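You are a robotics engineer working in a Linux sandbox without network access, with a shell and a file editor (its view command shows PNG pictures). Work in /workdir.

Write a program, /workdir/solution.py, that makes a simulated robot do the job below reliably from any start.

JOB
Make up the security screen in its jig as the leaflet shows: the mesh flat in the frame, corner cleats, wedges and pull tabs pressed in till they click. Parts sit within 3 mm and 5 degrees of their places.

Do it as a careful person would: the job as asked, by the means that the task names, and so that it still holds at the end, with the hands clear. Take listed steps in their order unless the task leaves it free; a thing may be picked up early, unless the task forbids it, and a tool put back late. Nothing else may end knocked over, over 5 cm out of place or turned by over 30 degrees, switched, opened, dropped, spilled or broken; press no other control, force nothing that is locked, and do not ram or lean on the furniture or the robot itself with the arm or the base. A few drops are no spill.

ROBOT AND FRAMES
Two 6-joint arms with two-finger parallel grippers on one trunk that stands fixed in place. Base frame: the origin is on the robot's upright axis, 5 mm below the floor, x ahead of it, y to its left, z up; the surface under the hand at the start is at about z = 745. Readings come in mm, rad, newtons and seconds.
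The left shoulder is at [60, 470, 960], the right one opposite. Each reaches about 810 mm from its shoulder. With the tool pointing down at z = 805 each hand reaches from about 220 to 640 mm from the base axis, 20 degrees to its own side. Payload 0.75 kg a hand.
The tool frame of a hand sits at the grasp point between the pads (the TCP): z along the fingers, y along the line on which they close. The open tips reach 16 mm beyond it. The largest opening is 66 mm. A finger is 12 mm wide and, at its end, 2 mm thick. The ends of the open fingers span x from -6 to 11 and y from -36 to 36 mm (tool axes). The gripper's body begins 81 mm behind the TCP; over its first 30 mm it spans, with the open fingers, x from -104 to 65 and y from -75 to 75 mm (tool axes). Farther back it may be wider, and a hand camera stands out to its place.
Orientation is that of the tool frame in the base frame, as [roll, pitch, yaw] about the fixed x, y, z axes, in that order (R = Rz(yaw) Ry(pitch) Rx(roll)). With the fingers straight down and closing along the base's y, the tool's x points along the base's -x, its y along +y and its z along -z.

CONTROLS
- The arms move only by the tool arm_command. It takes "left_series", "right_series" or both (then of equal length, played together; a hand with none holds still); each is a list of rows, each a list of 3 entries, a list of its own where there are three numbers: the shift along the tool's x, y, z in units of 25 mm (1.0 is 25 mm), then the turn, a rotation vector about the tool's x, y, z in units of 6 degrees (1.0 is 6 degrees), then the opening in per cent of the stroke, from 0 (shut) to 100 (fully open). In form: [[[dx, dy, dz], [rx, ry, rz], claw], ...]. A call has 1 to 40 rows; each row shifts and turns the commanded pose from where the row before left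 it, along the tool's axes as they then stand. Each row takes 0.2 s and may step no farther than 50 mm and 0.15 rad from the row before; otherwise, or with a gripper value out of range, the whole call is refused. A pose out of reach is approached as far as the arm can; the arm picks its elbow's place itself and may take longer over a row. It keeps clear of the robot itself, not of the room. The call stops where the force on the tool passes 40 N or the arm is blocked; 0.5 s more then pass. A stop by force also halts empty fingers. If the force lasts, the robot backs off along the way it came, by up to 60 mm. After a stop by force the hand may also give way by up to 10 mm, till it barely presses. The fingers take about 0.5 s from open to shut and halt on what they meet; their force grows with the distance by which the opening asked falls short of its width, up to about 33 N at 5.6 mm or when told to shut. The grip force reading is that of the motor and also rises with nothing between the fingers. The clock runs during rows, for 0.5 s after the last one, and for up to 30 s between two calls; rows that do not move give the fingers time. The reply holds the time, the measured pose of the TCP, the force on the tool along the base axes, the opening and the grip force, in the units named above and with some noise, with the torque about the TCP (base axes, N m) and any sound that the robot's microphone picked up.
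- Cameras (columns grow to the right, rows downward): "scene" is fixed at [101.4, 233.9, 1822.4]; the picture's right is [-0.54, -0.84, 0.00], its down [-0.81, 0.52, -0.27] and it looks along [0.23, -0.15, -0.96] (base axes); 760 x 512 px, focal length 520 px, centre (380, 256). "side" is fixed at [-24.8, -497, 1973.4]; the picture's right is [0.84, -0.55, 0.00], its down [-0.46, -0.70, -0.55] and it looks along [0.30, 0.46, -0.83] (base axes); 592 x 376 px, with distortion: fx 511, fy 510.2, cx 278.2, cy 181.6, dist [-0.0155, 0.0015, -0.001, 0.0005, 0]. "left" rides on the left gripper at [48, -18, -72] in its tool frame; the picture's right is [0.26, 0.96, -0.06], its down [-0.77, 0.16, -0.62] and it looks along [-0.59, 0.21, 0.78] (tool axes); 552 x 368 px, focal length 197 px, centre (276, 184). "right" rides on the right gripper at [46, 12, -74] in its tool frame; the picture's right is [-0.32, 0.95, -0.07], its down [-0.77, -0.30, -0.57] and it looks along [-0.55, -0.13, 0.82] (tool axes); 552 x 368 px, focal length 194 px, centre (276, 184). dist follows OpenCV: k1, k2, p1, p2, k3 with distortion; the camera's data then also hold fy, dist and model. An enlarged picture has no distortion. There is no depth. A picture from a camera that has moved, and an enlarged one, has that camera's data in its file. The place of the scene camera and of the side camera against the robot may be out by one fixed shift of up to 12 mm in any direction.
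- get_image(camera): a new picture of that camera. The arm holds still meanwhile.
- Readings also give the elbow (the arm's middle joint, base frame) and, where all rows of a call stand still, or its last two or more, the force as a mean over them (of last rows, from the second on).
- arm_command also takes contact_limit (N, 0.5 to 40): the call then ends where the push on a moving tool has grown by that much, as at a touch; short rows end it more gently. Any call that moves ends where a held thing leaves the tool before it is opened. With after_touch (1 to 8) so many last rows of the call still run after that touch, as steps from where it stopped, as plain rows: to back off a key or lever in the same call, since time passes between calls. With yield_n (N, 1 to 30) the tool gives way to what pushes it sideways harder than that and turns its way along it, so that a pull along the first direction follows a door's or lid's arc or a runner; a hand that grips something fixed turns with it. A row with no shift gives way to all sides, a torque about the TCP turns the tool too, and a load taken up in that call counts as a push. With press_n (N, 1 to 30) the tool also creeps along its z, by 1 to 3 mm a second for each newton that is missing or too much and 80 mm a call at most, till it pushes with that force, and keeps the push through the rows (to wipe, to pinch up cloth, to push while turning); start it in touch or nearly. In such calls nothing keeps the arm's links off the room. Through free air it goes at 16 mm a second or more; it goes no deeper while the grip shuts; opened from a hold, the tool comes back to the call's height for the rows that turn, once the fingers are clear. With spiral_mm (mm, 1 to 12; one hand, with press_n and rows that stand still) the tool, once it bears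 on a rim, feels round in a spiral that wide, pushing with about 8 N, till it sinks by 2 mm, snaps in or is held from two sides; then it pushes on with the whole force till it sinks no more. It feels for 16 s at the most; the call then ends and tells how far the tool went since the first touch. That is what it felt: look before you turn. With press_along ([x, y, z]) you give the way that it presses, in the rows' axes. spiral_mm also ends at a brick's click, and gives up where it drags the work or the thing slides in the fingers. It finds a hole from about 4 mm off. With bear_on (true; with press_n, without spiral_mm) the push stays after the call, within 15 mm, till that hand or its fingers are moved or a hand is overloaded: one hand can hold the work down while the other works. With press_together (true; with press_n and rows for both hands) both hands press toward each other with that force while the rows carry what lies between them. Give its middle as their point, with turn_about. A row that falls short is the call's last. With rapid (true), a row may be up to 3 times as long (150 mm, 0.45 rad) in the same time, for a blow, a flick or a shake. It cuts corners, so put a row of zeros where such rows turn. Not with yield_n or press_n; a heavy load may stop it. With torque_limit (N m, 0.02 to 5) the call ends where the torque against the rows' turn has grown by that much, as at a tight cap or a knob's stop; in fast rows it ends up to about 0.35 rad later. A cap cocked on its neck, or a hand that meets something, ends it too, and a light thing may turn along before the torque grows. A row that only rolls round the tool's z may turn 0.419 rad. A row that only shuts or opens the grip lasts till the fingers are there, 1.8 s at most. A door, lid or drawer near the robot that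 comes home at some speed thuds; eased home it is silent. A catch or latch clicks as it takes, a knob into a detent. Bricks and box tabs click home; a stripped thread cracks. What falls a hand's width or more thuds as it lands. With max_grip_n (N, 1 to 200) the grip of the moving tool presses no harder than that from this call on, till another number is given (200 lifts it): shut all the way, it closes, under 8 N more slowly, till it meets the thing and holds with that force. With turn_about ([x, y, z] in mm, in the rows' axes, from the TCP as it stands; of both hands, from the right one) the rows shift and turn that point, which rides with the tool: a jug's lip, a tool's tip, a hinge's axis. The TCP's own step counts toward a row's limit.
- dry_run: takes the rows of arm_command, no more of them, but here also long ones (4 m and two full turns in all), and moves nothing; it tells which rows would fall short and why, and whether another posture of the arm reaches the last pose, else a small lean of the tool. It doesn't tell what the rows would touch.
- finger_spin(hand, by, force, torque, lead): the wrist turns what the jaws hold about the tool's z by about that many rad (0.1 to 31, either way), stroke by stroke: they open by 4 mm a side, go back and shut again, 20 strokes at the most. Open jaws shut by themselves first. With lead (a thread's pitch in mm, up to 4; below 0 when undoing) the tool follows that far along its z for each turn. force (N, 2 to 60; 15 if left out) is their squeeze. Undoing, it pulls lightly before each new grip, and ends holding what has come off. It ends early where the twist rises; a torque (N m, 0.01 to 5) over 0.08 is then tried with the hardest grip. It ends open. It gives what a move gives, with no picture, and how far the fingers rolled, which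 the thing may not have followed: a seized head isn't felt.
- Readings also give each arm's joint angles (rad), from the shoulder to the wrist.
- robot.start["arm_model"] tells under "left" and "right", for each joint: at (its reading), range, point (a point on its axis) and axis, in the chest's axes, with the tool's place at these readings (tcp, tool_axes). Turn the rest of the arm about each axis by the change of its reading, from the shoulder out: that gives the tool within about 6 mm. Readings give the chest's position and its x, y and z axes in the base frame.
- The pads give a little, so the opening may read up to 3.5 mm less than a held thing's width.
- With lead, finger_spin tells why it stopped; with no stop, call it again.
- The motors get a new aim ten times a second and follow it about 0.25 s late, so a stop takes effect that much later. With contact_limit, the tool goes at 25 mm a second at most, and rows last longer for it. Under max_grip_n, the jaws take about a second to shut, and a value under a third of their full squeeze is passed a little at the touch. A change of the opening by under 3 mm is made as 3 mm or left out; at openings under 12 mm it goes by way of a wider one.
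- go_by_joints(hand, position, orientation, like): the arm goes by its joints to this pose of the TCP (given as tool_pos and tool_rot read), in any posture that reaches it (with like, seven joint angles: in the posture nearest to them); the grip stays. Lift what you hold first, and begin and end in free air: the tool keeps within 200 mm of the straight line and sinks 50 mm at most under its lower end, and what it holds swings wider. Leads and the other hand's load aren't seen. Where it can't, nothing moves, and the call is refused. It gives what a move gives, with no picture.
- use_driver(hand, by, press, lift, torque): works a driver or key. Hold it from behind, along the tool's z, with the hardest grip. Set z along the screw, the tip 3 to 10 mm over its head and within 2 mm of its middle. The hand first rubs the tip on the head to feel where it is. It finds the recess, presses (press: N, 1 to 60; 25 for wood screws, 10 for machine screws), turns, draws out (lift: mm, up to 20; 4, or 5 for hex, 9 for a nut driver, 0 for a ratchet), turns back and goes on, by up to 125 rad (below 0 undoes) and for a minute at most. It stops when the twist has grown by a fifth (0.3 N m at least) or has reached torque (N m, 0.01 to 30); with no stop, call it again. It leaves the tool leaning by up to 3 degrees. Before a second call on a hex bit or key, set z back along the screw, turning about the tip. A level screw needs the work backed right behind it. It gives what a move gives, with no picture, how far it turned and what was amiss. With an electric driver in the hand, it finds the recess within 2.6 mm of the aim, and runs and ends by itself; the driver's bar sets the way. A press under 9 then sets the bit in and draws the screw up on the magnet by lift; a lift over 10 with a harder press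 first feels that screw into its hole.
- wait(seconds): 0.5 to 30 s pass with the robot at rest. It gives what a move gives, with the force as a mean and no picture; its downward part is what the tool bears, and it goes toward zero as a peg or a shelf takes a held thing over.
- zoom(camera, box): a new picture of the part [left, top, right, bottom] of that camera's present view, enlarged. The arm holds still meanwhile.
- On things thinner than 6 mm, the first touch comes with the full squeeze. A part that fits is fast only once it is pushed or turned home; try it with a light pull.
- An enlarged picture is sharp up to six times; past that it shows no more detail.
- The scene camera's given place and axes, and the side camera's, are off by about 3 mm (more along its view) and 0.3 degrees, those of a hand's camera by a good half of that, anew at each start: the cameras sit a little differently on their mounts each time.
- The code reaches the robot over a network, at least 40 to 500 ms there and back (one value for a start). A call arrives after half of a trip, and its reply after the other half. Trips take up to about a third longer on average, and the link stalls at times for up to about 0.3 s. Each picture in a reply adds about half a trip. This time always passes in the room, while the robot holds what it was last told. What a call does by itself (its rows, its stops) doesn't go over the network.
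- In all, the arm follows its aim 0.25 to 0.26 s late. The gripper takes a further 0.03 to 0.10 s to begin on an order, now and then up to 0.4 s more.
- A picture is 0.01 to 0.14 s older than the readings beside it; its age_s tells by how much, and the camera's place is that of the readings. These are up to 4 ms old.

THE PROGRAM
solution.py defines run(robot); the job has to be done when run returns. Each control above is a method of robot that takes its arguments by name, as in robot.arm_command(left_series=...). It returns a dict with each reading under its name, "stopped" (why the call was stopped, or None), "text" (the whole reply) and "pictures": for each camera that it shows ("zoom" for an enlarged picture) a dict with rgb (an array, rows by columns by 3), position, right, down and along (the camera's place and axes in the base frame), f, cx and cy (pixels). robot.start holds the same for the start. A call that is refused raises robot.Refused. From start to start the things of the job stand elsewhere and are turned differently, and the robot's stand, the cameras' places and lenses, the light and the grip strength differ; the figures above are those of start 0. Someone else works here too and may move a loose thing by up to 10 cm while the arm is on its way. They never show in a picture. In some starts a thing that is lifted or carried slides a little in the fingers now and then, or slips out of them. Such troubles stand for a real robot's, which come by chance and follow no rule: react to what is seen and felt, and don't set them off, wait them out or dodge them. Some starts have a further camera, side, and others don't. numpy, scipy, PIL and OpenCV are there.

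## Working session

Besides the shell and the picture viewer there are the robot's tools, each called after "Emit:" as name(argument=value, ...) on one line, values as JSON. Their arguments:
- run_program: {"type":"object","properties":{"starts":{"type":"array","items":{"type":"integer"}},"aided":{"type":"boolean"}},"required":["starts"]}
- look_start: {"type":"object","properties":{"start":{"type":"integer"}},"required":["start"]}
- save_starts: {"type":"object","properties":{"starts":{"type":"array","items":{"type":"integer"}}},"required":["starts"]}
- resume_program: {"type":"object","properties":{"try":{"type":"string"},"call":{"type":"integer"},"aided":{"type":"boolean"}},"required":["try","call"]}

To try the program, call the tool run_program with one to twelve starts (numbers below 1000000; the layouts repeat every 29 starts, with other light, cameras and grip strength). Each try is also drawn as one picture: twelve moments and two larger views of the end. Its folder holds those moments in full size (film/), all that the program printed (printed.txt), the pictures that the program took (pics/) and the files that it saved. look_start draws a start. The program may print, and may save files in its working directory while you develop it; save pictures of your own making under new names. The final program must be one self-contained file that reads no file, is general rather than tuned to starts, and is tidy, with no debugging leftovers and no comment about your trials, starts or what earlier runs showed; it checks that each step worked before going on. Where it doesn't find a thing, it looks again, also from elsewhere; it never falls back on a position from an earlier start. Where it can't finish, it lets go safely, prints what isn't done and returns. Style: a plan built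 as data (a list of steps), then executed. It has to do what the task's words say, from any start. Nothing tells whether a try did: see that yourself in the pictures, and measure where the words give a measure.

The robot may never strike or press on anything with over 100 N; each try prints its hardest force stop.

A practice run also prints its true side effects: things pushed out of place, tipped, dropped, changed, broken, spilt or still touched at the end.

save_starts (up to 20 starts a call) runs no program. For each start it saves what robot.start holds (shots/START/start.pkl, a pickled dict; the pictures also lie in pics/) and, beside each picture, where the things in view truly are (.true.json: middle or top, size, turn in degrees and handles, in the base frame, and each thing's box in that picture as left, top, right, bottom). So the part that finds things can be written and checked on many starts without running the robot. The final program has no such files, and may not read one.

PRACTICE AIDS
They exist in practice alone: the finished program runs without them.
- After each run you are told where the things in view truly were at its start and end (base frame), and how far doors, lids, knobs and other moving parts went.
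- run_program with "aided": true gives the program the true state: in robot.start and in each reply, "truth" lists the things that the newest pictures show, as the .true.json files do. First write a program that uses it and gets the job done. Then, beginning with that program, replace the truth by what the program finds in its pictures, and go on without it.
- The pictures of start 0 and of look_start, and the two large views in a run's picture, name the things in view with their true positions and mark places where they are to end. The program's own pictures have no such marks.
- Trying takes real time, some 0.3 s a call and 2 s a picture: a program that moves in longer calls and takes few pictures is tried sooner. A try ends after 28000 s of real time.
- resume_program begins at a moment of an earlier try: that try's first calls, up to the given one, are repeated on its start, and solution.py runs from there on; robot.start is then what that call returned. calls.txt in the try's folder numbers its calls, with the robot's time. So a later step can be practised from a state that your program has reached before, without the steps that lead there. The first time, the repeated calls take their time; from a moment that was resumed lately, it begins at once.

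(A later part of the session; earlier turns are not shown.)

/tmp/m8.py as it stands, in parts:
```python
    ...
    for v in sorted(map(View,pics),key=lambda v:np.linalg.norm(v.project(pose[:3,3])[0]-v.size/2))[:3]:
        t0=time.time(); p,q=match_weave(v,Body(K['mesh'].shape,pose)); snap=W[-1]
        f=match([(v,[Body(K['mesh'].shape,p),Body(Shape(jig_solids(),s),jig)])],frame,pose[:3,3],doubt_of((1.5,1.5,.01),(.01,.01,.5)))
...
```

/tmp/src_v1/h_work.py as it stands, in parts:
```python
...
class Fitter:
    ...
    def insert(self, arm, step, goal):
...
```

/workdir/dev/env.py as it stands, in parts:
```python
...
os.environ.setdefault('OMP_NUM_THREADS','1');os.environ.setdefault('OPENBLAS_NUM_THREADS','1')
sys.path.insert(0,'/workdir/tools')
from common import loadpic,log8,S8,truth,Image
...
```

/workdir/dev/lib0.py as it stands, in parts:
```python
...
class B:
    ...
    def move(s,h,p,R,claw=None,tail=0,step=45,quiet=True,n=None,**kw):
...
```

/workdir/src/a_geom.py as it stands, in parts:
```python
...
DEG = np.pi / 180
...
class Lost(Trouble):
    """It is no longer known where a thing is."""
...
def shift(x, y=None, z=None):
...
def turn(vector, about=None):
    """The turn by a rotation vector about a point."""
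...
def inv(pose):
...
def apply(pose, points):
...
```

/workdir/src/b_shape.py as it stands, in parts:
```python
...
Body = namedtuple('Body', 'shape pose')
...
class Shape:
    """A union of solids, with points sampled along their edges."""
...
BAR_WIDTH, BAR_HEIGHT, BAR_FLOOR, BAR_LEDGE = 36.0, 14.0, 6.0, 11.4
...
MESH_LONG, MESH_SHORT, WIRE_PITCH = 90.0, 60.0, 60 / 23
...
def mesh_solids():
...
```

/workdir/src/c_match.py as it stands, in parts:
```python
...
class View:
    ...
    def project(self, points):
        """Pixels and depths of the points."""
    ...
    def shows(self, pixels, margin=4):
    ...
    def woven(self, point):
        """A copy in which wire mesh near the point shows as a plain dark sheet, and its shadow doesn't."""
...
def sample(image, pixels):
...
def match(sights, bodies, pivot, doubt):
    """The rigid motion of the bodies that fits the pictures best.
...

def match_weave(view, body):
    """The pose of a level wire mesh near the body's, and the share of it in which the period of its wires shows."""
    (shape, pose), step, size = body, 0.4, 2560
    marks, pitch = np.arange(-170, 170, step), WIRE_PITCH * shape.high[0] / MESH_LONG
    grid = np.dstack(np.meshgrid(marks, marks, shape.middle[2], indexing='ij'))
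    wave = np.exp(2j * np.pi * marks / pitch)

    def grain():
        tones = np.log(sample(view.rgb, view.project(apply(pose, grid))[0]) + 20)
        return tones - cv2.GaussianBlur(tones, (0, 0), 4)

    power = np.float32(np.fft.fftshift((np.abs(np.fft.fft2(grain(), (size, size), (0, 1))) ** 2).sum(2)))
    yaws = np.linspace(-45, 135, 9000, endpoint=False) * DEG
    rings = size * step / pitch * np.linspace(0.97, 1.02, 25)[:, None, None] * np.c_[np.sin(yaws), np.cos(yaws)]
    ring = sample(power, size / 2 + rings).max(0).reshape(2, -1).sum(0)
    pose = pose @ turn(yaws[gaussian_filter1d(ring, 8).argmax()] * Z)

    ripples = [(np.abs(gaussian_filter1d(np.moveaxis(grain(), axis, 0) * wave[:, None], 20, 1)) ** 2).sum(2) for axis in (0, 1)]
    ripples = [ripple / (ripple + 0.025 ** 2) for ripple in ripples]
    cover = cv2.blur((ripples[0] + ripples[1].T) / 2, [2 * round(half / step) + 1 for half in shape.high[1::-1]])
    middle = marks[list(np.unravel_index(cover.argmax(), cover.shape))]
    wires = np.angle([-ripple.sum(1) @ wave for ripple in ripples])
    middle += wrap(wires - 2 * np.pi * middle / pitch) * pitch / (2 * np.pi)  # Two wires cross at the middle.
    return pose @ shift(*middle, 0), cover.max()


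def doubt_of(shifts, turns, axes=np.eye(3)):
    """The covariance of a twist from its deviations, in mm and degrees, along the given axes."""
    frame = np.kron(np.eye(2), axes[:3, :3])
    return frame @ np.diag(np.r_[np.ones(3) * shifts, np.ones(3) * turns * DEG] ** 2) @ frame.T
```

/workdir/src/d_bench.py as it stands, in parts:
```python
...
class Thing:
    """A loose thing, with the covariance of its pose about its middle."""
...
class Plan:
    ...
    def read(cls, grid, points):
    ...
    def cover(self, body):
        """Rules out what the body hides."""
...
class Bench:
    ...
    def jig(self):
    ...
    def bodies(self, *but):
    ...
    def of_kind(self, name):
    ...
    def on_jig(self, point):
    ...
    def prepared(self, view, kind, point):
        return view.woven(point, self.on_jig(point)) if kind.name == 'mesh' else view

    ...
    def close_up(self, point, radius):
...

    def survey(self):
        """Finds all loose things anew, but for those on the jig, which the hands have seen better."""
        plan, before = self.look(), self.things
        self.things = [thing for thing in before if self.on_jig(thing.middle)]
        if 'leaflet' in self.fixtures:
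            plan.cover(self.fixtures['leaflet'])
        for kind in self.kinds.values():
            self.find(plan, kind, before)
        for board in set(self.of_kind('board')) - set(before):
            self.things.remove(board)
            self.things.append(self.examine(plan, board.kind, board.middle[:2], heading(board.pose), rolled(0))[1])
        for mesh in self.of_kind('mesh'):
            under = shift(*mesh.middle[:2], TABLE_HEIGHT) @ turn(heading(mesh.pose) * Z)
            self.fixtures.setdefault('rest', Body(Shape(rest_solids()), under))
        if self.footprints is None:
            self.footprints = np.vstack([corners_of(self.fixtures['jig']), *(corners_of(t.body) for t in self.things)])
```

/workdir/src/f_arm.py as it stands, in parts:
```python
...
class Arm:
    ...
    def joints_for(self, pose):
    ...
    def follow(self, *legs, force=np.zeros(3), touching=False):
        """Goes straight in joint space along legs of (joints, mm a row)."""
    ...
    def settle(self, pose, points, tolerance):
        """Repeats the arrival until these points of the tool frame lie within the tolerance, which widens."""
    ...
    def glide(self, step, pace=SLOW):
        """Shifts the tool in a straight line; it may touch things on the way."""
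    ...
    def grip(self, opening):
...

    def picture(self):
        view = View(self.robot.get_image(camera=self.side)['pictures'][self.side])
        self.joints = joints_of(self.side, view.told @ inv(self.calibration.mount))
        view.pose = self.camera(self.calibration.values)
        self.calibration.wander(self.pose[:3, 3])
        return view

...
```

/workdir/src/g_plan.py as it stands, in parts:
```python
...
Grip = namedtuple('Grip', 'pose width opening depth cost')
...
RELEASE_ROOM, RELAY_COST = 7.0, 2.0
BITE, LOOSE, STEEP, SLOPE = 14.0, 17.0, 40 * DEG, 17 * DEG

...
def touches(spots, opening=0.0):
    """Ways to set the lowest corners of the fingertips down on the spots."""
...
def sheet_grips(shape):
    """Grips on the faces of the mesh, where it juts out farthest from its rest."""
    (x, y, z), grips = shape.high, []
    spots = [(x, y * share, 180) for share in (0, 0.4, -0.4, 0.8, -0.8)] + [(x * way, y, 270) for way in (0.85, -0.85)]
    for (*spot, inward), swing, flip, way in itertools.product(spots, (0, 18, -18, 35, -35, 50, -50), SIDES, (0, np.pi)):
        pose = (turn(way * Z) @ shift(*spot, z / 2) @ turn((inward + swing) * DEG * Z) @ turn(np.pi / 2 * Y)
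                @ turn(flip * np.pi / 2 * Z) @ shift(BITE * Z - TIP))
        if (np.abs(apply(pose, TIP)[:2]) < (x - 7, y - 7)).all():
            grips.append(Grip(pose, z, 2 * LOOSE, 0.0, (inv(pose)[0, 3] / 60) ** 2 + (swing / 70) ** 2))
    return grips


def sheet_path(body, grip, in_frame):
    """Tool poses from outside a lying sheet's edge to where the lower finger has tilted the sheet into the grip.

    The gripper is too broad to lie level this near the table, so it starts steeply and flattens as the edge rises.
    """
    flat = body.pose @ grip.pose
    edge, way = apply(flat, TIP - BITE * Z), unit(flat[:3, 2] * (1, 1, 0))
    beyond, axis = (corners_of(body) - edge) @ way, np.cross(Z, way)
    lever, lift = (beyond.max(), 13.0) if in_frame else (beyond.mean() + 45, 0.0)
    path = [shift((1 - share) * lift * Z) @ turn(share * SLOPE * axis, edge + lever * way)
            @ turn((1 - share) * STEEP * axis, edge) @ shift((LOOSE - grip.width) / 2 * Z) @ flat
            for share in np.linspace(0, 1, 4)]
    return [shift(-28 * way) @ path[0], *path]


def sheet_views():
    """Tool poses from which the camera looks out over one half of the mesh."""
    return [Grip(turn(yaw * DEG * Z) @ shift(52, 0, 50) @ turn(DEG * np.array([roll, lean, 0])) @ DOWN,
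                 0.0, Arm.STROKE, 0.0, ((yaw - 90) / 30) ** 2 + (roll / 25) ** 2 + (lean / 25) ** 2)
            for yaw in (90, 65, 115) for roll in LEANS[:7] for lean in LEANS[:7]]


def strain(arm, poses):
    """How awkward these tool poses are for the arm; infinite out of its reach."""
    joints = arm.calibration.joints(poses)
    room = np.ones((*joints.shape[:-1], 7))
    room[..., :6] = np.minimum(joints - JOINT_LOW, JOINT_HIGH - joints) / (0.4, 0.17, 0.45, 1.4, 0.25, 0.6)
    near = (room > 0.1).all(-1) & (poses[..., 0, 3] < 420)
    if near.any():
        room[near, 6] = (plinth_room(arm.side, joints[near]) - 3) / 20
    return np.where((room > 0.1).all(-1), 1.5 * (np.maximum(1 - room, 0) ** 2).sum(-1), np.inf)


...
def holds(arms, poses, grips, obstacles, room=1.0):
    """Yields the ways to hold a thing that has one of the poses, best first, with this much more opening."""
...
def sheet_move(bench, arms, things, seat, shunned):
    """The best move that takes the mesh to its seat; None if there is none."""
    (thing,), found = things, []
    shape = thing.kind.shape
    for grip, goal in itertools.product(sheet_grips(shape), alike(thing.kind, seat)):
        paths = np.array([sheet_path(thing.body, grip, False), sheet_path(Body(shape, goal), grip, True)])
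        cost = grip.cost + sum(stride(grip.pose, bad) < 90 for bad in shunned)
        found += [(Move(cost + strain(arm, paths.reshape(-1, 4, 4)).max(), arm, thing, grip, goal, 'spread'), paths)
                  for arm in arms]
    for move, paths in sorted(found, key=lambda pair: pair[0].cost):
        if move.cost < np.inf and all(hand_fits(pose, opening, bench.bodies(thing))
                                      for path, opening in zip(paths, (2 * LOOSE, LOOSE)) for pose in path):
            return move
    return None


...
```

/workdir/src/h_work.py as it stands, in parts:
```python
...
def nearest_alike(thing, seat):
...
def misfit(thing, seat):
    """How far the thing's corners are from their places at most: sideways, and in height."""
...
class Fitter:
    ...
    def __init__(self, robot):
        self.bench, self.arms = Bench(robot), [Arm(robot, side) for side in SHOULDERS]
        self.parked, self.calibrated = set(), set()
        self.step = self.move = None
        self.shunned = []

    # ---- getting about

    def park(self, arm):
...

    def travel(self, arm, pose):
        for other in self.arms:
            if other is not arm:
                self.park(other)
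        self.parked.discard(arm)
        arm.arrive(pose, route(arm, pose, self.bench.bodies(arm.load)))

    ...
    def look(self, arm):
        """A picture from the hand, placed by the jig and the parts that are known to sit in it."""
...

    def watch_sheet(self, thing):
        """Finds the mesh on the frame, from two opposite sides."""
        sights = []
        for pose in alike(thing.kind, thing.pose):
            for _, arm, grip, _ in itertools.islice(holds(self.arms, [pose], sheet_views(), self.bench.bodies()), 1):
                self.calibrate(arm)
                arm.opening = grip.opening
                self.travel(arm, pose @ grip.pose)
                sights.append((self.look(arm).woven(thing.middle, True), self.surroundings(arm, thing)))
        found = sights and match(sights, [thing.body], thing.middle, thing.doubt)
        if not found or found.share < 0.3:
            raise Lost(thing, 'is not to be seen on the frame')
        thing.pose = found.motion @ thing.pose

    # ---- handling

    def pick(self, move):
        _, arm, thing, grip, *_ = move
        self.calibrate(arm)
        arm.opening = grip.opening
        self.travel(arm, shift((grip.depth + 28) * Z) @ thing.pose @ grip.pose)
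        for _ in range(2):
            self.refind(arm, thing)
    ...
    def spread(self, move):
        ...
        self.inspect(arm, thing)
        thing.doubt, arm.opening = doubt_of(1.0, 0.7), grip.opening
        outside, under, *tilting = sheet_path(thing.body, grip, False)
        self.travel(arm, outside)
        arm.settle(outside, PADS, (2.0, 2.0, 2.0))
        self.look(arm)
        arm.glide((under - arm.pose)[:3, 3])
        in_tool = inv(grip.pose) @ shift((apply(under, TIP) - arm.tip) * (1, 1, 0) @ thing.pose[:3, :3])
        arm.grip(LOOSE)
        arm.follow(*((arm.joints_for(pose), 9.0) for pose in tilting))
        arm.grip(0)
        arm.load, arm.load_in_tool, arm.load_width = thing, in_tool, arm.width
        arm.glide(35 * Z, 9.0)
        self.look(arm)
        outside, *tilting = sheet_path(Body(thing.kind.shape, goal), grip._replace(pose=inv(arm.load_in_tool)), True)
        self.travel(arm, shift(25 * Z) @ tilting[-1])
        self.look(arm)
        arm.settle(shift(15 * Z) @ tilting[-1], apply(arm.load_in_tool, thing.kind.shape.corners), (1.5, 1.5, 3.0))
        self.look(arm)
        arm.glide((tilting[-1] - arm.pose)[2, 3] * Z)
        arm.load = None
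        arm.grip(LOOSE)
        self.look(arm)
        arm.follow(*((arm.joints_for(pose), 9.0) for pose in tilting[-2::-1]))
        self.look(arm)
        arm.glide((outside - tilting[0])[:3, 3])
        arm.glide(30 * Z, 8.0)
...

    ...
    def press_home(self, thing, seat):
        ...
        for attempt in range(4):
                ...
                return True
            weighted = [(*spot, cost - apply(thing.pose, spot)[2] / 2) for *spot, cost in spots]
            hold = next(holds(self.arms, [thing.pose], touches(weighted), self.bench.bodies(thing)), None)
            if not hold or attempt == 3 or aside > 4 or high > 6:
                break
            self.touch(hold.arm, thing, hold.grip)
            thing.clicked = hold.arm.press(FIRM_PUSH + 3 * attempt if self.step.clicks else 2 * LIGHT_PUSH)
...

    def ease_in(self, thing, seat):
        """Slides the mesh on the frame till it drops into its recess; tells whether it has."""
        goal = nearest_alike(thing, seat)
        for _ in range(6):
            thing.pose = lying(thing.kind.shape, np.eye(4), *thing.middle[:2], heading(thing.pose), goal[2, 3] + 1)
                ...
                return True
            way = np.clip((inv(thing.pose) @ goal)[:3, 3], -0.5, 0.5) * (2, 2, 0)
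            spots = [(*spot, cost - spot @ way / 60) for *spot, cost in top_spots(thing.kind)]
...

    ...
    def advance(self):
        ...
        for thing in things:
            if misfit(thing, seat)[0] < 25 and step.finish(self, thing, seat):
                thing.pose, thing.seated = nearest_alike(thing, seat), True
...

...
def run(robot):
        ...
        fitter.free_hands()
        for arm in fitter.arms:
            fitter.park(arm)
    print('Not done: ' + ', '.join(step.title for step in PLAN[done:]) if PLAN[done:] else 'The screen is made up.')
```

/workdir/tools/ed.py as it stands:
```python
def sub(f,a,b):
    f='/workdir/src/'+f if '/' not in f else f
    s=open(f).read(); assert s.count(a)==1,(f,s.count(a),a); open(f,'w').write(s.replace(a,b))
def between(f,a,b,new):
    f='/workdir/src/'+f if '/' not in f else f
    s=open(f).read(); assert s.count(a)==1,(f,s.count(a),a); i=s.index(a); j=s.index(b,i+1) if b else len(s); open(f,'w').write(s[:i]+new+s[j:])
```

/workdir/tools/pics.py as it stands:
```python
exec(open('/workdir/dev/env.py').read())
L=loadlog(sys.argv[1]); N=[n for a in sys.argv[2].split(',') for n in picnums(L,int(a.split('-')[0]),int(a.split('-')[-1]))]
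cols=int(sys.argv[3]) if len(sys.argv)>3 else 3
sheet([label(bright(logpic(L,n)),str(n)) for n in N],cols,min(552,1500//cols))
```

```bash
cd /workdir && cat > /tmp/m9.py <<'E'
exec(open('/workdir/dev/env.py').read())
res={}; ims=[]
for i,s,pose,pics,others,tr in pickle.load(open('/tmp/meshes.pkl','rb')):
    sh=Shape(mesh_solids(),s); v=min(map(View,pics),key=lambda v:np.linalg.norm(v.project(pose[:3,3])[0]-v.size/2))
    p,q=match_weave(v,Body(sh,pose)); pitch=WIRE_PITCH*s; step=pitch/6; marks=(np.arange(-360,360)+.5)*step
    grid=np.dstack(np.meshgrid(marks,marks,1.,indexing='ij')); T=np.log(sample(v.rgb,v.project(apply(p,grid))[0])+20); T-=cv2.GaussianBlur(T,(0,0),4); wave=np.exp(2j*np.pi*marks/pitch)
    for sig in (10,20,40,80):
        R=[(np.abs(gaussian_filter1d(np.moveaxis(T,a,0)*wave[:,None],sig,1))**2).sum(2) for a in (0,1)]
        for half in (.015,.025,.05):
          for comb in (0,1,3):
            out=[]
            for a in (0,1):
                r=R[a]/(R[a]+half**2); prof=r[:,abs(marks)<sh.high[1-a]].mean(1)*(1-comb*wave.real)
                sc=[prof[abs(marks-k*pitch)<sh.high[a]].sum()/6 for k in (-1,0,1)]; out.append(sc[1]-max(sc[0],sc[2]))
            res.setdefault((sig,half,comb),[]).extend(out)
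for k,v in res.items(): print(k,np.array(v))
E
python3 /tmp/m9.py
```

```text
(10, 0.015, 0) [0.4  0.28 0.23 0.11 0.31 0.67 0.58 0.64 0.47 0.47 0.44 0.36 0.46 0.47]
(10, 0.015, 1) [0.47 0.39 0.3  0.17 0.25 0.77 0.58 0.71 0.63 0.55 0.37 0.44 0.51 0.56]
(10, 0.015, 3) [0.61 0.62 0.43 0.24 0.13 0.99 0.59 0.84 0.7  0.7  0.22 0.6  0.61 0.72]
(10, 0.025, 0) [0.47 0.28 0.31 0.15 0.22 0.62 0.57 0.73 0.51 0.55 0.47 0.36 0.44 0.53]
(10, 0.025, 1) [0.59 0.42 0.42 0.22 0.17 0.71 0.62 0.8  0.67 0.61 0.38 0.46 0.55 0.66]
(10, 0.025, 3) [0.83 0.7  0.63 0.29 0.07 0.88 0.71 0.91 0.88 0.73 0.21 0.64 0.76 0.83]
(10, 0.05, 0) [0.49 0.22 0.34 0.14 0.1  0.45 0.48 0.74 0.45 0.51 0.43 0.28 0.37 0.51]
(10, 0.05, 1) [0.67 0.36 0.52 0.19 0.07 0.49 0.58 0.79 0.56 0.52 0.37 0.37 0.53 0.64]
(10, 0.05, 3) [1.02 0.64 0.83 0.29 0.   0.57 0.77 0.87 0.78 0.53 0.21 0.55 0.83 0.69]
(20, 0.015, 0) [0.44 0.38 0.32 0.11 0.29 0.67 0.54 0.65 0.55 0.49 0.43 0.37 0.41 0.46]
(20, 0.015, 1) [0.52 0.52 0.37 0.16 0.22 0.78 0.55 0.74 0.67 0.56 0.37 0.45 0.5  0.56]
(20, 0.015, 3) [0.69 0.79 0.47 0.19 0.08 0.99 0.57 0.84 0.76 0.69 0.24 0.62 0.67 0.74]
(20, 0.025, 0) [0.49 0.35 0.39 0.15 0.21 0.62 0.53 0.73 0.56 0.56 0.47 0.36 0.41 0.52]
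(20, 0.025, 1) [0.62 0.5  0.47 0.22 0.15 0.71 0.59 0.8  0.67 0.61 0.4  0.45 0.56 0.65]
(20, 0.025, 3) [0.89 0.8  0.64 0.23 0.02 0.88 0.7  0.88 0.89 0.71 0.24 0.63 0.85 0.83]
(20, 0.05, 0) [0.49 0.25 0.42 0.16 0.11 0.44 0.47 0.73 0.45 0.52 0.42 0.27 0.36 0.5 ]
(20, 0.05, 1) [0.68 0.39 0.56 0.22 0.07 0.48 0.57 0.77 0.54 0.51 0.39 0.35 0.55 0.63]
(20, 0.05, 3) [ 1.04  0.68  0.85  0.3  -0.02  0.56  0.78  0.84  0.71  0.5   0.24  0.5   0.91  0.67]
(40, 0.015, 0) [0.47 0.43 0.29 0.12 0.22 0.64 0.46 0.65 0.62 0.49 0.46 0.38 0.32 0.44]
(40, 0.015, 1) [0.59 0.59 0.36 0.13 0.14 0.73 0.49 0.72 0.68 0.55 0.42 0.45 0.47 0.55]
(40, 0.015, 3) [ 0.81  0.8   0.52  0.06 -0.01  0.93  0.54  0.79  0.8   0.68  0.26  0.6   0.78  0.75]
(40, 0.025, 0) [0.5  0.39 0.36 0.18 0.17 0.59 0.49 0.73 0.6  0.55 0.5  0.37 0.35 0.49]
(40, 0.025, 1) [0.67 0.56 0.48 0.21 0.1  0.67 0.56 0.79 0.68 0.6  0.46 0.44 0.55 0.63]
(40, 0.025, 3) [ 1.    0.87  0.71  0.16 -0.04  0.81  0.69  0.85  0.83  0.69  0.25  0.57  0.96  0.78]
(40, 0.05, 0) [0.49 0.27 0.39 0.2  0.11 0.41 0.45 0.72 0.45 0.5  0.49 0.27 0.36 0.49]
(40, 0.05, 1) [0.7  0.41 0.57 0.26 0.07 0.44 0.57 0.76 0.52 0.49 0.43 0.31 0.56 0.6 ]
(40, 0.05, 3) [ 1.04  0.71  0.92  0.34 -0.02  0.5   0.79  0.83  0.67  0.46  0.23  0.38  0.96  0.64]
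(80, 0.015, 0) [0.44 0.43 0.21 0.16 0.17 0.6  0.39 0.67 0.66 0.47 0.47 0.43 0.24 0.44]
(80, 0.015, 1) [0.61 0.63 0.33 0.12 0.12 0.65 0.44 0.76 0.7  0.52 0.45 0.46 0.45 0.56]
(80, 0.015, 3) [0.96 0.91 0.5  0.04 0.04 0.76 0.52 0.82 0.77 0.63 0.2  0.51 0.86 0.75]
(80, 0.025, 0) [0.49 0.38 0.27 0.25 0.16 0.55 0.46 0.77 0.6  0.53 0.58 0.42 0.33 0.49]
(80, 0.025, 1) [0.69 0.58 0.47 0.23 0.12 0.59 0.54 0.84 0.67 0.55 0.49 0.44 0.55 0.65]
(80, 0.025, 3) [1.07 0.97 0.75 0.17 0.05 0.66 0.7  0.89 0.81 0.61 0.21 0.48 1.   0.73]
(80, 0.05, 0) [0.47 0.24 0.27 0.28 0.12 0.36 0.43 0.7  0.4  0.47 0.56 0.27 0.36 0.48]
(80, 0.05, 1) [0.67 0.39 0.43 0.35 0.11 0.36 0.55 0.74 0.47 0.44 0.46 0.28 0.54 0.55]
(80, 0.05, 3) [1.01 0.7  0.74 0.42 0.09 0.38 0.79 0.83 0.61 0.38 0.22 0.3  0.92 0.58]
```

```bash
cd /workdir && cat > /tmp/e1.py <<'E'
import sys; sys.path.insert(0,'/workdir/tools')
from ed import *
between('c_match.py','def match_weave(','def doubt_of(','''def match_weave(view, body):
    """The pose of a level wire mesh near the body's, and the share of it in which the period of its wires shows."""
    (shape, pose), fine, size = body, 6, 2560
    pitch, marks = WIRE_PITCH * shape.high[0] / MESH_LONG, np.arange(-65, 65, 1 / fine)
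    grid, wave = np.dstack(np.meshgrid(pitch * marks, pitch * marks, 1.0, indexing='ij')), np.exp(2j * np.pi * marks)

    def grain():
        tones = np.log(sample(view.rgb, view.project(apply(pose, grid))[0]) + 20)
        return tones - cv2.GaussianBlur(tones, (0, 0), 4)

    def ripple(axis):
        """From 0 to 1, how clearly the wires that run along the axis show; the first index goes along it."""
        size = (np.abs(gaussian_filter1d(np.moveaxis(grain(), axis, 0) * wave[:, None], 20, 1)) ** 2).sum(2)
        return size / (size + 0.025 ** 2)

    power = np.float32(np.fft.fftshift((np.abs(np.fft.fft2(grain(), (size, size), (0, 1))) ** 2).sum(2)))
    yaws = np.linspace(-45, 135, 9000, endpoint=False) * DEG
    rings = size / fine * np.linspace(0.97, 1.02, 25)[:, None, None] * np.c_[np.sin(yaws), np.cos(yaws)]
    ring = sample(power, size / 2 + rings).max(0).reshape(2, -1).sum(0)
    pose = pose @ turn(yaws[gaussian_filter1d(ring, 8).argmax()] * Z)
    # The middle of the mesh is at a crossing of two wires.
    pose = pose @ shift(*(np.angle(-ripple(axis).sum(1) @ wave) * pitch / (2 * np.pi) for axis in (0, 1)), 0)
    window = [2 * round(fine * half / pitch) + 1 for half in shape.high[1::-1]]
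    shares = cv2.blur((ripple(0) + ripple(1).T) / 2, window)[::fine, ::fine]
    crossing = marks[::fine][list(np.unravel_index(shares.argmax(), shares.shape))]
    return pose @ shift(*(pitch * crossing), 0), shares.max()


''')
sub('c_match.py','''        size = (np.abs(gaussian_filter1d(np.moveaxis(grain(), axis, 0) * wave[:, None], 20, 1)) ** 2).sum(2)
        return size / (size + 0.025 ** 2)''','''        energy = (np.abs(gaussian_filter1d(np.moveaxis(grain(), axis, 0) * wave[:, None], 20, 1)) ** 2).sum(2)
        return energy / (energy + 0.025 ** 2)''')
sub('d_bench.py',"view.woven(point, self.on_jig(point))","view.woven(point)")
sub('d_bench.py','''    def survey(self):''','''    def mesh_on_frame(self, margin=0.0):
        """The pose of the mesh against the frame, taken to lie half sunk into its recess; None if it isn't there."""
        shape, pose = self.kinds['mesh'].shape, self.jig @ shift((BAR_LEDGE + BAR_HEIGHT) / 2 * self.scale * Z)
        view = self.close_up(pose[:3, 3], shape.radius + margin)
        pose, share = match_weave(view, Body(shape, pose))
        frame = [thing.body for thing in self.things if thing.seated]
        if share < 0.55 or not frame:
            return None
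        sights = [(view, [Body(shape, pose), self.fixtures['jig']])]
        return inv(match(sights, frame, self.jig[:3, 3], doubt_of((1.5, 1.5, 0.01), (0.01, 0.01, 0.5))).motion) @ pose

    def survey(self):''')
sub('d_bench.py','''            plan.cover(self.fixtures['leaflet'])
''','''            plan.cover(self.fixtures['leaflet'])
        if self.kinds['mesh'] in (thing.kind for thing in self.lost[-1:]) and not self.of_kind('mesh'):
            pose = self.mesh_on_frame()
            self.things += [Thing(self.kinds['mesh'], pose, doubt_of(2, 1))] * (pose is not None)
''')
sub('d_bench.py',"if self.kinds['mesh'] in (thing.kind for thing in self.lost[-1:]) and not","if self.lost and self.lost[-1].kind.name == 'mesh' and not")
between('g_plan.py','def sheet_views():','def strain(','')
between('h_work.py','    def watch_sheet(self, thing):','    # ---- handling','''    def watch_sheet(self, thing):
        self.clear_view()
        pose = self.bench.mesh_on_frame(next(self.margins))
        if pose is None:
            raise Lost(thing, 'is not to be seen on the frame')
        thing.pose = pose

''')
sub('h_work.py','''    def survey(self):
        for arm in self.arms:
            self.park(arm)
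''','''    def survey(self):
        self.clear_view()
''')
sub('h_work.py','''    def travel(self, arm, pose):''','''    def clear_view(self):
        for arm in self.arms:
            self.park(arm)

    def travel(self, arm, pose):''')
sub('h_work.py','''        for arm in fitter.arms:
            fitter.park(arm)
''','''        fitter.clear_view()
''')
sub('h_work.py','''        self.shunned = []

''','''        self.shunned = []
        self.margins = itertools.cycle((0, 7, -7))  # Jagged edges can look like wires, but not at every enlargement.

''')
between('h_work.py','''        goal = nearest_alike(thing, seat)
        for _ in range(6):''','''            way = np.clip(''','''        if not self.bench.on_jig(thing.middle):
            return False
        fits = 0
        for _ in range(8):
            # A mesh that is caught on the rim by a hair seems to fit, too; a further push takes it in.
            self.watch_sheet(thing)
            goal = nearest_alike(thing, seat)
            fits = (fits + 1) * (misfit(thing, goal)[0] < 1.4)
            if fits == 2:
                return True
''')
sub('h_work.py',"if misfit(thing, seat)[0] < 25 and step.finish(self, thing, seat):","if step.finish(self, thing, seat):")
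sub('h_work.py','''            weighted = [(*spot, cost - apply(thing.pose, spot)[2] / 2) for *spot, cost in spots]
            hold = next(holds(self.arms, [thing.pose], touches(weighted), self.bench.bodies(thing)), None)
            if not hold or attempt == 3 or aside > 4 or high > 6:
                break
''','''            if attempt == 3 or aside > 4 or high > 6:
                break
            weighted = [(*spot, cost - apply(thing.pose, spot)[2] / 2) for *spot, cost in spots]
            hold = next(holds(self.arms, [thing.pose], touches(weighted), self.bench.bodies(thing)), None)
            if not hold:
                break
''')
E
python3 /tmp/e1.py; sed -i 's/; snap=W\[-1\]/; snap=0/' /tmp/m8.py; python3 /tmp/m8.py | cut -c1-40; for i in 0 4 5 9 11 12 14; do echo $i $(python3 tools/show.py 018_start$i 0 9999 s | grep state | tail -1); done; python3 tools/show.py 018_start12 0 9999 n | grep -A8 "STEP 8" | cut -c1-200
```

```text
0 truth [-0.97  0.34  7.  ]
    [-1.23 -0.15] -0.91 q 0.79 snap 0 fr
    [-1.23 -0.15] -0.9 q 0.79 snap 0 fra
    [-1.23 -0.14] -0.89 q 0.79 snap 0 fr
4 truth [6.98 2.32 7.  ]
    [7.84 1.57] 1.53 q 0.82 snap 0 frame
    [7.84 1.57] 1.53 q 0.82 snap 0 frame
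    [7.83 1.55] 1.53 q 0.82 snap 0 frame
5 truth [-3.73 -0.38  7.  ]
    [-3.9   0.16] -0.39 q 0.77 snap 0 fr
    [-3.98  0.17] -0.36 q 0.77 snap 0 fr
    [-3.6  0.2] -0.44 q 0.78 snap 0 fram
9 truth [-4.03  4.93  9.  ]
    [-3.66  4.33] -1.07 q 0.83 snap 0 fr
    [-3.67  4.34] -1.08 q 0.83 snap 0 fr
    [-3.59  4.32] -1.06 q 0.83 snap 0 fr
11 truth [ 1.   -0.03  6.  ]
    [ 0.81 -0.41] -0.04 q 0.80 snap 0 fr
    [ 0.81 -0.41] -0.04 q 0.80 snap 0 fr
    [ 0.78 -0.43] -0.04 q 0.80 snap 0 fr
12 truth [-48.54   4.51  13.  ]
    [-48.11   2.25] -11.95 q 0.75 snap 0
    [-48.11   2.25] -11.95 q 0.75 snap 0
    [-48.11   2.24] -11.95 q 0.75 snap 0
14 truth [-5.71 -0.71  7.  ]
    [-6.07 -1.17] 0.07 q 0.79 snap 0 fra
    [-6.07 -1.17] 0.07 q 0.79 snap 0 fra
    [-6.04 -1.18] 0.06 q 0.79 snap 0 fra
0 277 state
4 502 state
5 597 state
9 336 state
11 554 state
12 336 state
14 447 state
336 STEP 8 mesh
338    survey m[ 579 -310  770]
340    inspect [-318.8  -75.     2.    -0.1    0.    11.4]
360 arm_command stopped in row 4 (right hand): the held thing left the tool; the commanded pose is now the measured one ['stopped in row 4 (right hand): the held thing left the tool; the commanded pos
360    spread right cost 1.0 at [-79.5  20.4   1. ] z [ 72. -18.] off [-0.   0.   1.3  0.   0.   0. ] click False
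367   ! watch_sheet the mesh is not to be seen on the frame
380    survey 
427    survey 
474    survey 
```

```bash
cd /workdir && python3 tools/show.py 018_start12 340 361 cv | cut -c1-170; python3 tools/pics.py 018_start12 341-360 3
```

```text
341 arrive.arrive.follow r 18 619.9 [600.8, -429.0, 765.6] F [-8.1, 1.3, 2.8] w 34.0
341 arrive [ 0.8  0.2  0.7 -0.2  0.2  0. ] lag [  3 -15  -2   9  -7 -11]
343 glide.glide.follow r 6 622.3 [598.1, -401.4, 759.4] F [11.7, -1.7, -4.2] w 34.0
343 glide [-0.5 27.7 -0.8] err [-2.1 -0.5 -5.4 -0.2  0.6 -0.4]
344 new.spread.grip r 2 623.8 [598.5, -399.8, 762.0] F [5.5, -0.8, -0.2] w 17.4
345 new.spread.follow r 15 627.6 [600.9, -394.4, 804.9] F [-2.7, 0.3, 1.9] w 16.9
346 new.spread.grip r 2 628.9 [599.7, -394.5, 803.6] F [-10.0, 2.6, 3.1] w 1.3
347 glide.glide.follow r 4 630.5 [598.1, -394.1, 831.1] F [10.0, -2.0, -5.8] w 1.3
347 glide [ 0.  0. 35.] err [-1.7  0.3 -7.8  0.1  0.6 -0.2]
349 arrive.arrive.follow r 15 634.7 [466.4, -80.7, 844.7] F [-4.2, -3.8, 2.1] w 1.3
349 arrive [-3.2 -1.5 -2.3 -0.5  0.3 -0.4] lag [  0  -8 -24  -2  11   1]
351 arrive.arrive.follow r 3 637.0 [470.0, -80.1, 834.0] F [-5.0, -2.2, 3.2] w 1.3
351 arrive [ 0.1 -0.5 -2.9 -0.5 -0.   0.1] lag [  2 -15 -12   8  13  -2]
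352 arrive.arrive.follow r 3 638.4 [468.9, -78.8, 836.4] F [-4.7, -3.3, 3.3] w 1.3
352 arrive [-0.9  0.7 -0.5 -0.1  0.1 -0.3] lag [ -2 -11 -19  -5  15   4]
354 glide.glide.follow r 3 640.4 [469.2, -77.4, 822.2] F [-4.6, -3.1, 2.4] w 1.3
354 glide [ -0.   -0.  -14.9] err [-0.1  1.   0.6 -0.1 -0.1  0.5]
355 new.spread.grip r 2 641.8 [469.8, -76.8, 823.0] F [-4.6, -1.7, 1.9] w 17.4
357 new.spread.follow r 15 646.6 [475.3, -89.8, 777.3] F [-6.0, -3.9, 3.3] w 18.2
359 glide.glide.follow r 6 649.2 [466.5, -115.8, 777.9] F [5.9, 4.3, -4.8] w 18.1
359 glide [ -6.1 -27.3   0. ] err [-2.6  1.4  0.5  0.   0.4  0.2]
360 arm_command stopped in row 4 (right hand): the held thing left the tool; the commanded pose is now the measured one ['stopped in row 4 (right hand): the held thing le
360 glide.glide.follow r 4 651.3 [464.0, -115.7, 804.3] F [-0.8, -0.6, 0.8] w 17.1
360 glide [ 0.  0. 30.] err [-2.9  0.1 -3.9  0.   0.5  0.6]
```

View /tmp/a.png

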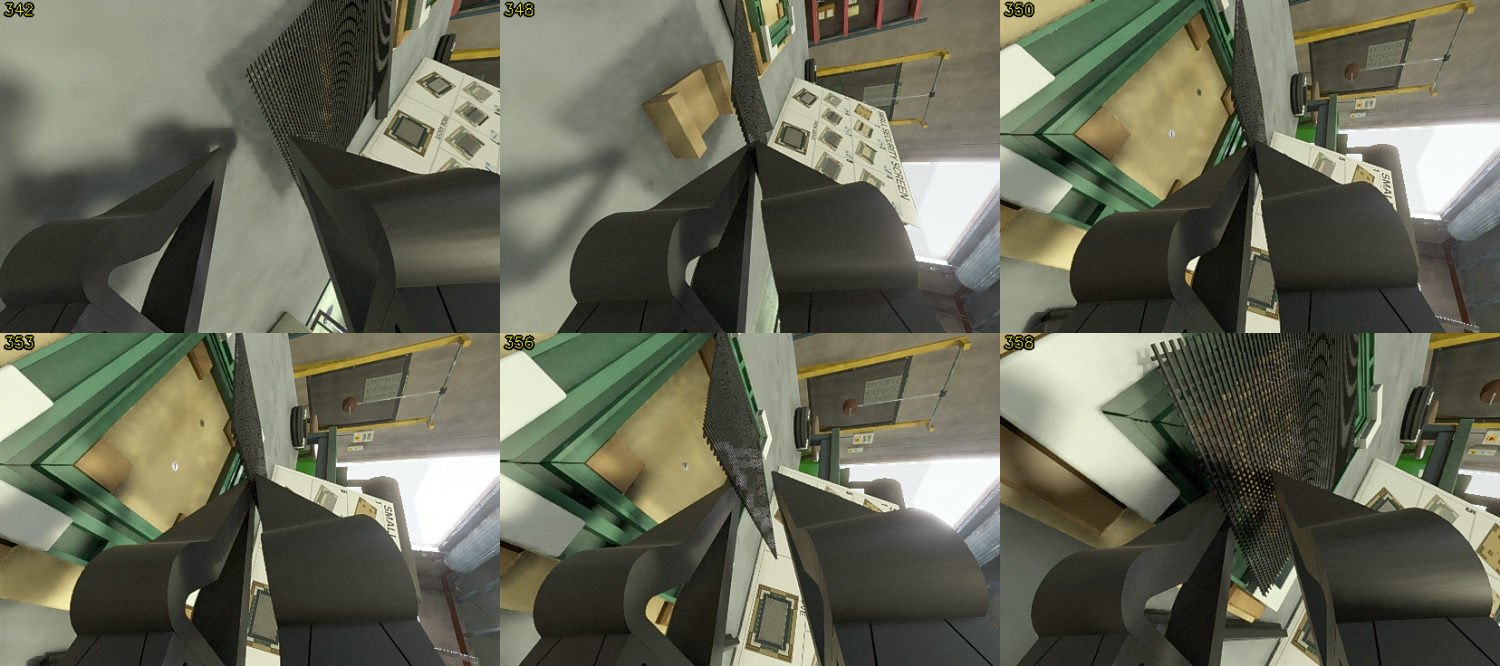

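```bash
cd /workdir && cat > /tmp/e1.py <<'E'
import sys; sys.path.insert(0,'/workdir/tools')
from ed import *
sub('g_plan.py',"BITE, LOOSE, STEEP, SLOPE = 14.0, 17.0, 40 * DEG, 17 * DEG","BITE, STEEP, SLOPE = 14.0, 40 * DEG, 17 * DEG\nGAPES = (28.0, 23.0, 18.0, 13.0)")
sub('g_plan.py',"Grip(pose, z, 2 * LOOSE,","Grip(pose, z, GAPES[0] + 16,")
sub('g_plan.py','''shift((LOOSE - grip.width) / 2 * Z) @ flat
            for share in np.linspace(0, 1, 4)]''','''shift((gape - grip.width) / 2 * Z) @ flat
            for share, gape in zip(np.linspace(0, 1, len(GAPES)), GAPES)]''')
sub('g_plan.py',"zip(paths, (2 * LOOSE, LOOSE))","zip(paths, (move.grip.opening, GAPES[0]))")
between('h_work.py','''        arm.grip(LOOSE)
        arm.follow(*((arm.joints_for(pose), 9.0) for pose in tilting))''','''        arm.glide((outside - tilting[0])''','''        arm.grip(GAPES[0])
        arm.sweep(tilting, GAPES[1:])
        arm.grip(0)
        arm.load, arm.load_in_tool, arm.load_width = thing, in_tool, arm.width
        arm.glide(35 * Z, 9.0)
        self.look(arm)
        outside, *tilting = sheet_path(Body(thing.kind.shape, goal), grip._replace(pose=inv(arm.load_in_tool)), True)
        self.travel(arm, shift(25 * Z) @ tilting[-1])
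        self.look(arm)
        arm.settle(shift(15 * Z) @ tilting[-1], apply(arm.load_in_tool, thing.kind.shape.corners), (1.5, 1.5, 3.0))
        arm.glide((tilting[-1] - arm.pose)[2, 3] * Z)
        arm.load = None
        arm.grip(GAPES[-1])
        arm.sweep(tilting[-2::-1], GAPES[-2::-1])
        self.look(arm)
''')
sub('f_arm.py','''    def picture(self):''','''    def sweep(self, poses, openings):
        for pose, self.opening in zip(poses, openings):
            self.follow((self.joints_for(pose), 9.0))

    def picture(self):''')
E
python3 /tmp/e1.py; for i in 5 7 11; do echo == $i; python3 tools/show.py 018_start$i 0 420 n | cut -c1-150 | sed -n '1,/STEP 4/p'; done
```

```text
== 5
0 STEP 0 far long bar
47    survey lb[445 193 749] lb[501 218 749]
66    pick w 34.8 in hand [ 0.3 -0.1  1.3 -2.6  0.6  0.2]
73    lower [ 2.3  0.5  0.3  0.7 -0.1  0.1]
75    relay left cost 4.7 at [ 0.  17.6  2. ] z [0. 0.] to [400.7 117.3 748.8]
95    pick w 34.8 in hand [-0.7 -0.1 -0.1 -0.9 -0.3 -0.1]
114    lower [ 2.3  0.   1.5 -0.1 -0.4  0.2]
116    press 6.0 False
120    seat right cost 2.0 at [ 0.  17.6  5.3] z [41.  0.] off [ 1.4 -0.2 -0.8 -1.2  0.2  0. ] click False
120 STEP 1 near long bar
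131    pick w 34.8 in hand [ 0.2  0.2 -0.3 -0.5  0.1 -0.1]
137    lower [ 1.   0.3 -0.2  0.2  0.2 -0.1]
139    relay left cost 4.0 at [ 0.  17.6  2. ] z [0. 0.] to [414.4  99.1 748.8]
153    pick w 34.8 in hand [ 1.6 -0.1  0.1 -0.4  0.4  0.3]
164    lower [ 0.4 -0.3 -0.1 -0.1 -0.4 -0.2]
166    press 6.0 False
170    seat right cost 0.7 at [ 0.  17.6  4.9] z [-35.   0.] off [-0.7  0.3 -0.4  0.  -0.1  0. ] click False
170 STEP 2 left short bar
185    survey sb[569 140 749] sb[630 197 749]
194    pick w 35.0 in hand [-1.2  0.2 -0.2 -0.3 -0.4  1. ]
202    lower [ 1.   0.5  0.5  0.5  0.2 -0.2]
204    press 6.0 False
208    seat left cost 2.3 at [29.3 17.6  6.7] z [-35.   5.] off [ 1.4 -0.8  1.4  0.6 -1.2 -0.2] click False
216    touch -1.5
219    press 12.0 False
227    touch -1.3
230    press 12.0 False
239    touch -1.4
242    press 12.0 False
255    pick w 34.8 in hand [-1.  -0.1 -1.3 -1.9  0.1  0.3]
261    lower [ 0.5  1.1  0.2  0.5 -0.1  0.2]
263    press 6.0 False
267    seat right cost 0.6 at [13.7 17.6  4.3] z [-28.   0.] off [ 1.1 -0.3  1.1  0.9 -1.   0.1] click False
267 STEP 3 right short bar
277    pick w 34.8 in hand [1.6 0.1 0.9 1.  0.3 0.9]
291    lower [ 2.1 -1.4  0.2 -0.3 -0.8 -0.2]
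293    relay left cost 3.3 at [-13.7  17.6   3.7] z [20.  0.] to [341.4  87.1 748.8]
304    pick w 34.6 in hand [-0.5  0.2  0.4  0.2 -0.8  0.2]
317   ! seat the right arm does not come to rest where it should
324    lower [-1.   1.5 -0.4  0.5 -0.   0.2]
331    survey sb[ 488 -410  749]
340    pick w 34.6 in hand [-0.3 -0.1  0.3 -0.6 -0.5 -0.1]
341 arm_command stopped in row 17 (right hand): the held thing left the tool; the commanded pose is now the measured one ['stopped in row 17 (right ha
341   ! seat the short bar slipped out of the fingers
360    survey sb[ 509 -248  761]
369    pick w 34.6 in hand [ 0.1 -0.  -0.8  0.6 -0.  -0.4]
375    lower [-0.4  1.   0.5  0.2 -0.1 -0. ]
377    press 6.0 False
381    seat right cost 0.0 at [ 0.  17.6  2. ] z [0. 0.] off [-0.5 -0.2 -1.  -1.2 -0.2  0.2] click False
381 STEP 4 far left cleat
== 7
0 STEP 0 far long bar
36    survey lb[600 243 749] lb[726 366 749]
54    pick w 38.1 in hand [-0.4 -0.1  0.8 -0.5 -0.1  0.2]
55 arm_command stopped in row 6 (left hand): the held thing left the tool; the commanded pose is now the measured one ['stopped in row 6 (left hand): 
55   ! relay the long bar slipped out of the fingers
63    survey lb[597 246 749] lb[726 366 749]
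71    pick w 38.1 in hand [-0.8 -0.1  0.3 -0.6  0.1  0.1]
77    lower [-2.2  1.9 -0.4  0.3  0.1  0.1]
79    relay left cost 9.1 at [-21.3  19.2   4.3] z [28.  0.] to [473.2 -32.8 762.3]
99    pick w 39.4 in hand [ 1.4 -0.2 -0.2 -0.3 -0.4  0. ]
99   ! seat the arm cannot get the long bar there as it is held
106    lower [-0.2 -1.5 -0.2 -0.6  0.1  0.1]
112    survey lb[535 -52 762] lb[726 366 749]
114    inspect [-10.4  87.8  -0.3   0.4   0.1 -87.2]
120    touch 0.9
125    haul right cost 5.0 at [ 0.8 23.5 17.3] z [ 5. 28.] to [508.4 -67.1 761.9]
127    inspect [-24.7 111.3  -0.5   0.1   0.2 -87.1]
132    survey lb[510 -65 762] lb[726 366 749]
134    inspect [-24.6 111.1  -0.3   0.1   0.1 -87.1]
140    touch 0.6
145    haul right cost 4.6 at [ 4.7 19.2 16.6] z [20.  0.] to [482.2 -48.7 762. ]
147    inspect [ -9.6 136.   -0.1  -0.1   0.1 -86.7]
153    touch 0.2
158    haul right cost 4.6 at [ 3.8 22.4 15.8] z [8. 6.] to [483.7 -80.  762.1]
160    inspect [-38.4 135.4  -0.1   0.1   0.  -82.1]
166    touch 0.2
172    haul right cost 4.5 at [ 4.9 19.2 15.8] z [10.  0.] to [482.8 -49.  762.1]
174    inspect [-12.  138.3  -0.2   0.1   0.2 -91. ]
181    touch 0.6
186    haul right cost 4.6 at [ 3.8 22.4 15.8] z [8. 6.] to [483.2 -81.6 762.1]
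188    inspect [-39.9 136.   -0.2   0.1   0.3 -86.2]
194    touch 0.5
200    haul right cost 4.4 at [ 4.9 19.2 15.8] z [10.  0.] to [474.3 -46.2 762.1]
202    inspect [ -9.  144.3   0.    0.1   0.2 -91.5]
208    touch 0.2
213    haul right cost 4.4 at [ 3.8 22.4 15.8] z [8. 6.] to [488.2 -73.7 762.3]
215    inspect [-29.8 131.7  -0.1   0.6   0.2 -92.7]
221    touch 0.3
227    haul right cost 4.8 at [ 4.9 19.2 15.8] z [10.  0.] to [519.2 -76.1 762.1]
229    inspect [-35.2 102.2  -0.2   0.5   0.3 -92.6]
234    survey lb[519 -75 762] lb[726 366 749]
236    inspect [-35.3 102.8  -0.6   0.3   0.4 -92.6]
240    survey lb[518 -76 762] lb[726 366 749]
242    inspect [-35.  102.5  -0.3   0.4   0.2 -92.6]
247    survey lb[518 -75 762] lb[726 366 749]
249    inspect [-35.1 102.5  -0.4   0.4   0.2 -92.6]
== 11
0 STEP 0 far long bar
49    survey lb[398 335 749] lb[632 343 749]
69    pick w 36.9 in hand [-0.7  0.4  0.1 -0.3 -1.2  0.5]
69   ! seat the arm cannot get the long bar there as it is held
75    lower [-0.7 -0.2 -0.1  0.1 -0.   0.1]
94    survey lb[400 294 749] lb[632 343 749]
102    pick w 37.5 in hand [-0.8  0.3 -0.1 -0.3  0.2 -1.4]
103 arm_command stopped in row 4 (left hand): the held thing left the tool; the commanded pose is now the measured one ['stopped in row 4 (left hand):
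103   ! seat the long bar slipped out of the fingers
122    survey lb[406 297 749] lb[632 343 749]
129 arm_command stopped in row 4 (left hand): the held thing left the tool; the commanded pose is now the measured one ['stopped in row 4 (left hand):
129   ! pick the long bar slipped out of the fingers
129   ! seat the long bar slipped out of the fingers
157    survey lb[632 343 749] lb[410 299 749]
165    pick w 37.5 in hand [-0.8  0.1 -0.4 -1.4  0.4  0.4]
174    lower [ 0.7 -0.3  0.1  0.6  0.   0. ]
176    press 6.0 False
180    seat left cost 4.9 at [38.8 18.4  8.4] z [-35.  -9.] off [-1.7  0.1  0.4 -2.  -3.  -0.3] click False
191    pick w 36.6 in hand [-0.6 -0.2 -1.8 -3.6  0.3 -0.1]
199    lower [1.2 0.3 0.4 0.1 0.1 0.2]
201    press 6.0 False
205    seat left cost 4.8 at [38.8 18.4  8.4] z [-35.  -9.] off [ 0.8  0.  -0.1 -0.5  0.3 -0.2] click False
205 STEP 1 near long bar
215    pick w 36.6 in hand [-0.5  0.   1.2 -0.  -0.  -0.5]
223    lower [-0.5 -0.4  0.  -0.   0.1  0. ]
225    press 6.0 False
229    seat left cost 0.3 at [ 0.  18.4  3.7] z [20.  0.] off [ 0.8  0.   0.2  0.2 -0.3 -0.1] click False
229 STEP 2 left short bar
244    survey sb[470 290 749] sb[540 392 749]
253    pick w 36.3 in hand [ 0.6  0.1 -0.8 -0.3  0.1 -0.1]
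269    lower [-0.   0.5  0.2  0.2  0.2  0.1]
271    press 6.0 False
275    seat left cost 0.1 at [ 0.  18.4  2.9] z [-10.   0.] off [-0.5 -0.7  0.9 -0.1  0.4  0.2] click False
275 STEP 3 right short bar
283 arm_command stopped in row 4 (left hand): the held thing left the tool; the commanded pose is now the measured one ['stopped in row 4 (left hand):
283   ! pick the short bar slipped out of the fingers
283   ! relay the short bar slipped out of the fingers
315    survey sb[536 392 749]
324    pick w 36.3 in hand [0.5 0.  0.5 0.5 0.1 0.1]
329    lower [-0.6 -0.3 -0.2 -0.2  0.  -0. ]
331    relay left cost 3.3 at [ 0.  18.4  2. ] z [0. 0.] to [430.3  39.4 775.7]
351    pick w 36.3 in hand [ 0.   0.1 -0.6  0.7 -0.5 -0.2]
358    lower [-0.6  1.2 -0.2 -0.1  0.1  0. ]
360    press 6.0 False
364    seat right cost 0.2 at [ 0.  18.4  3.7] z [20.  0.] off [-0.7 -0.4  0.1  0.6  1.1  0. ] click False
364 STEP 4 far left cleat
```

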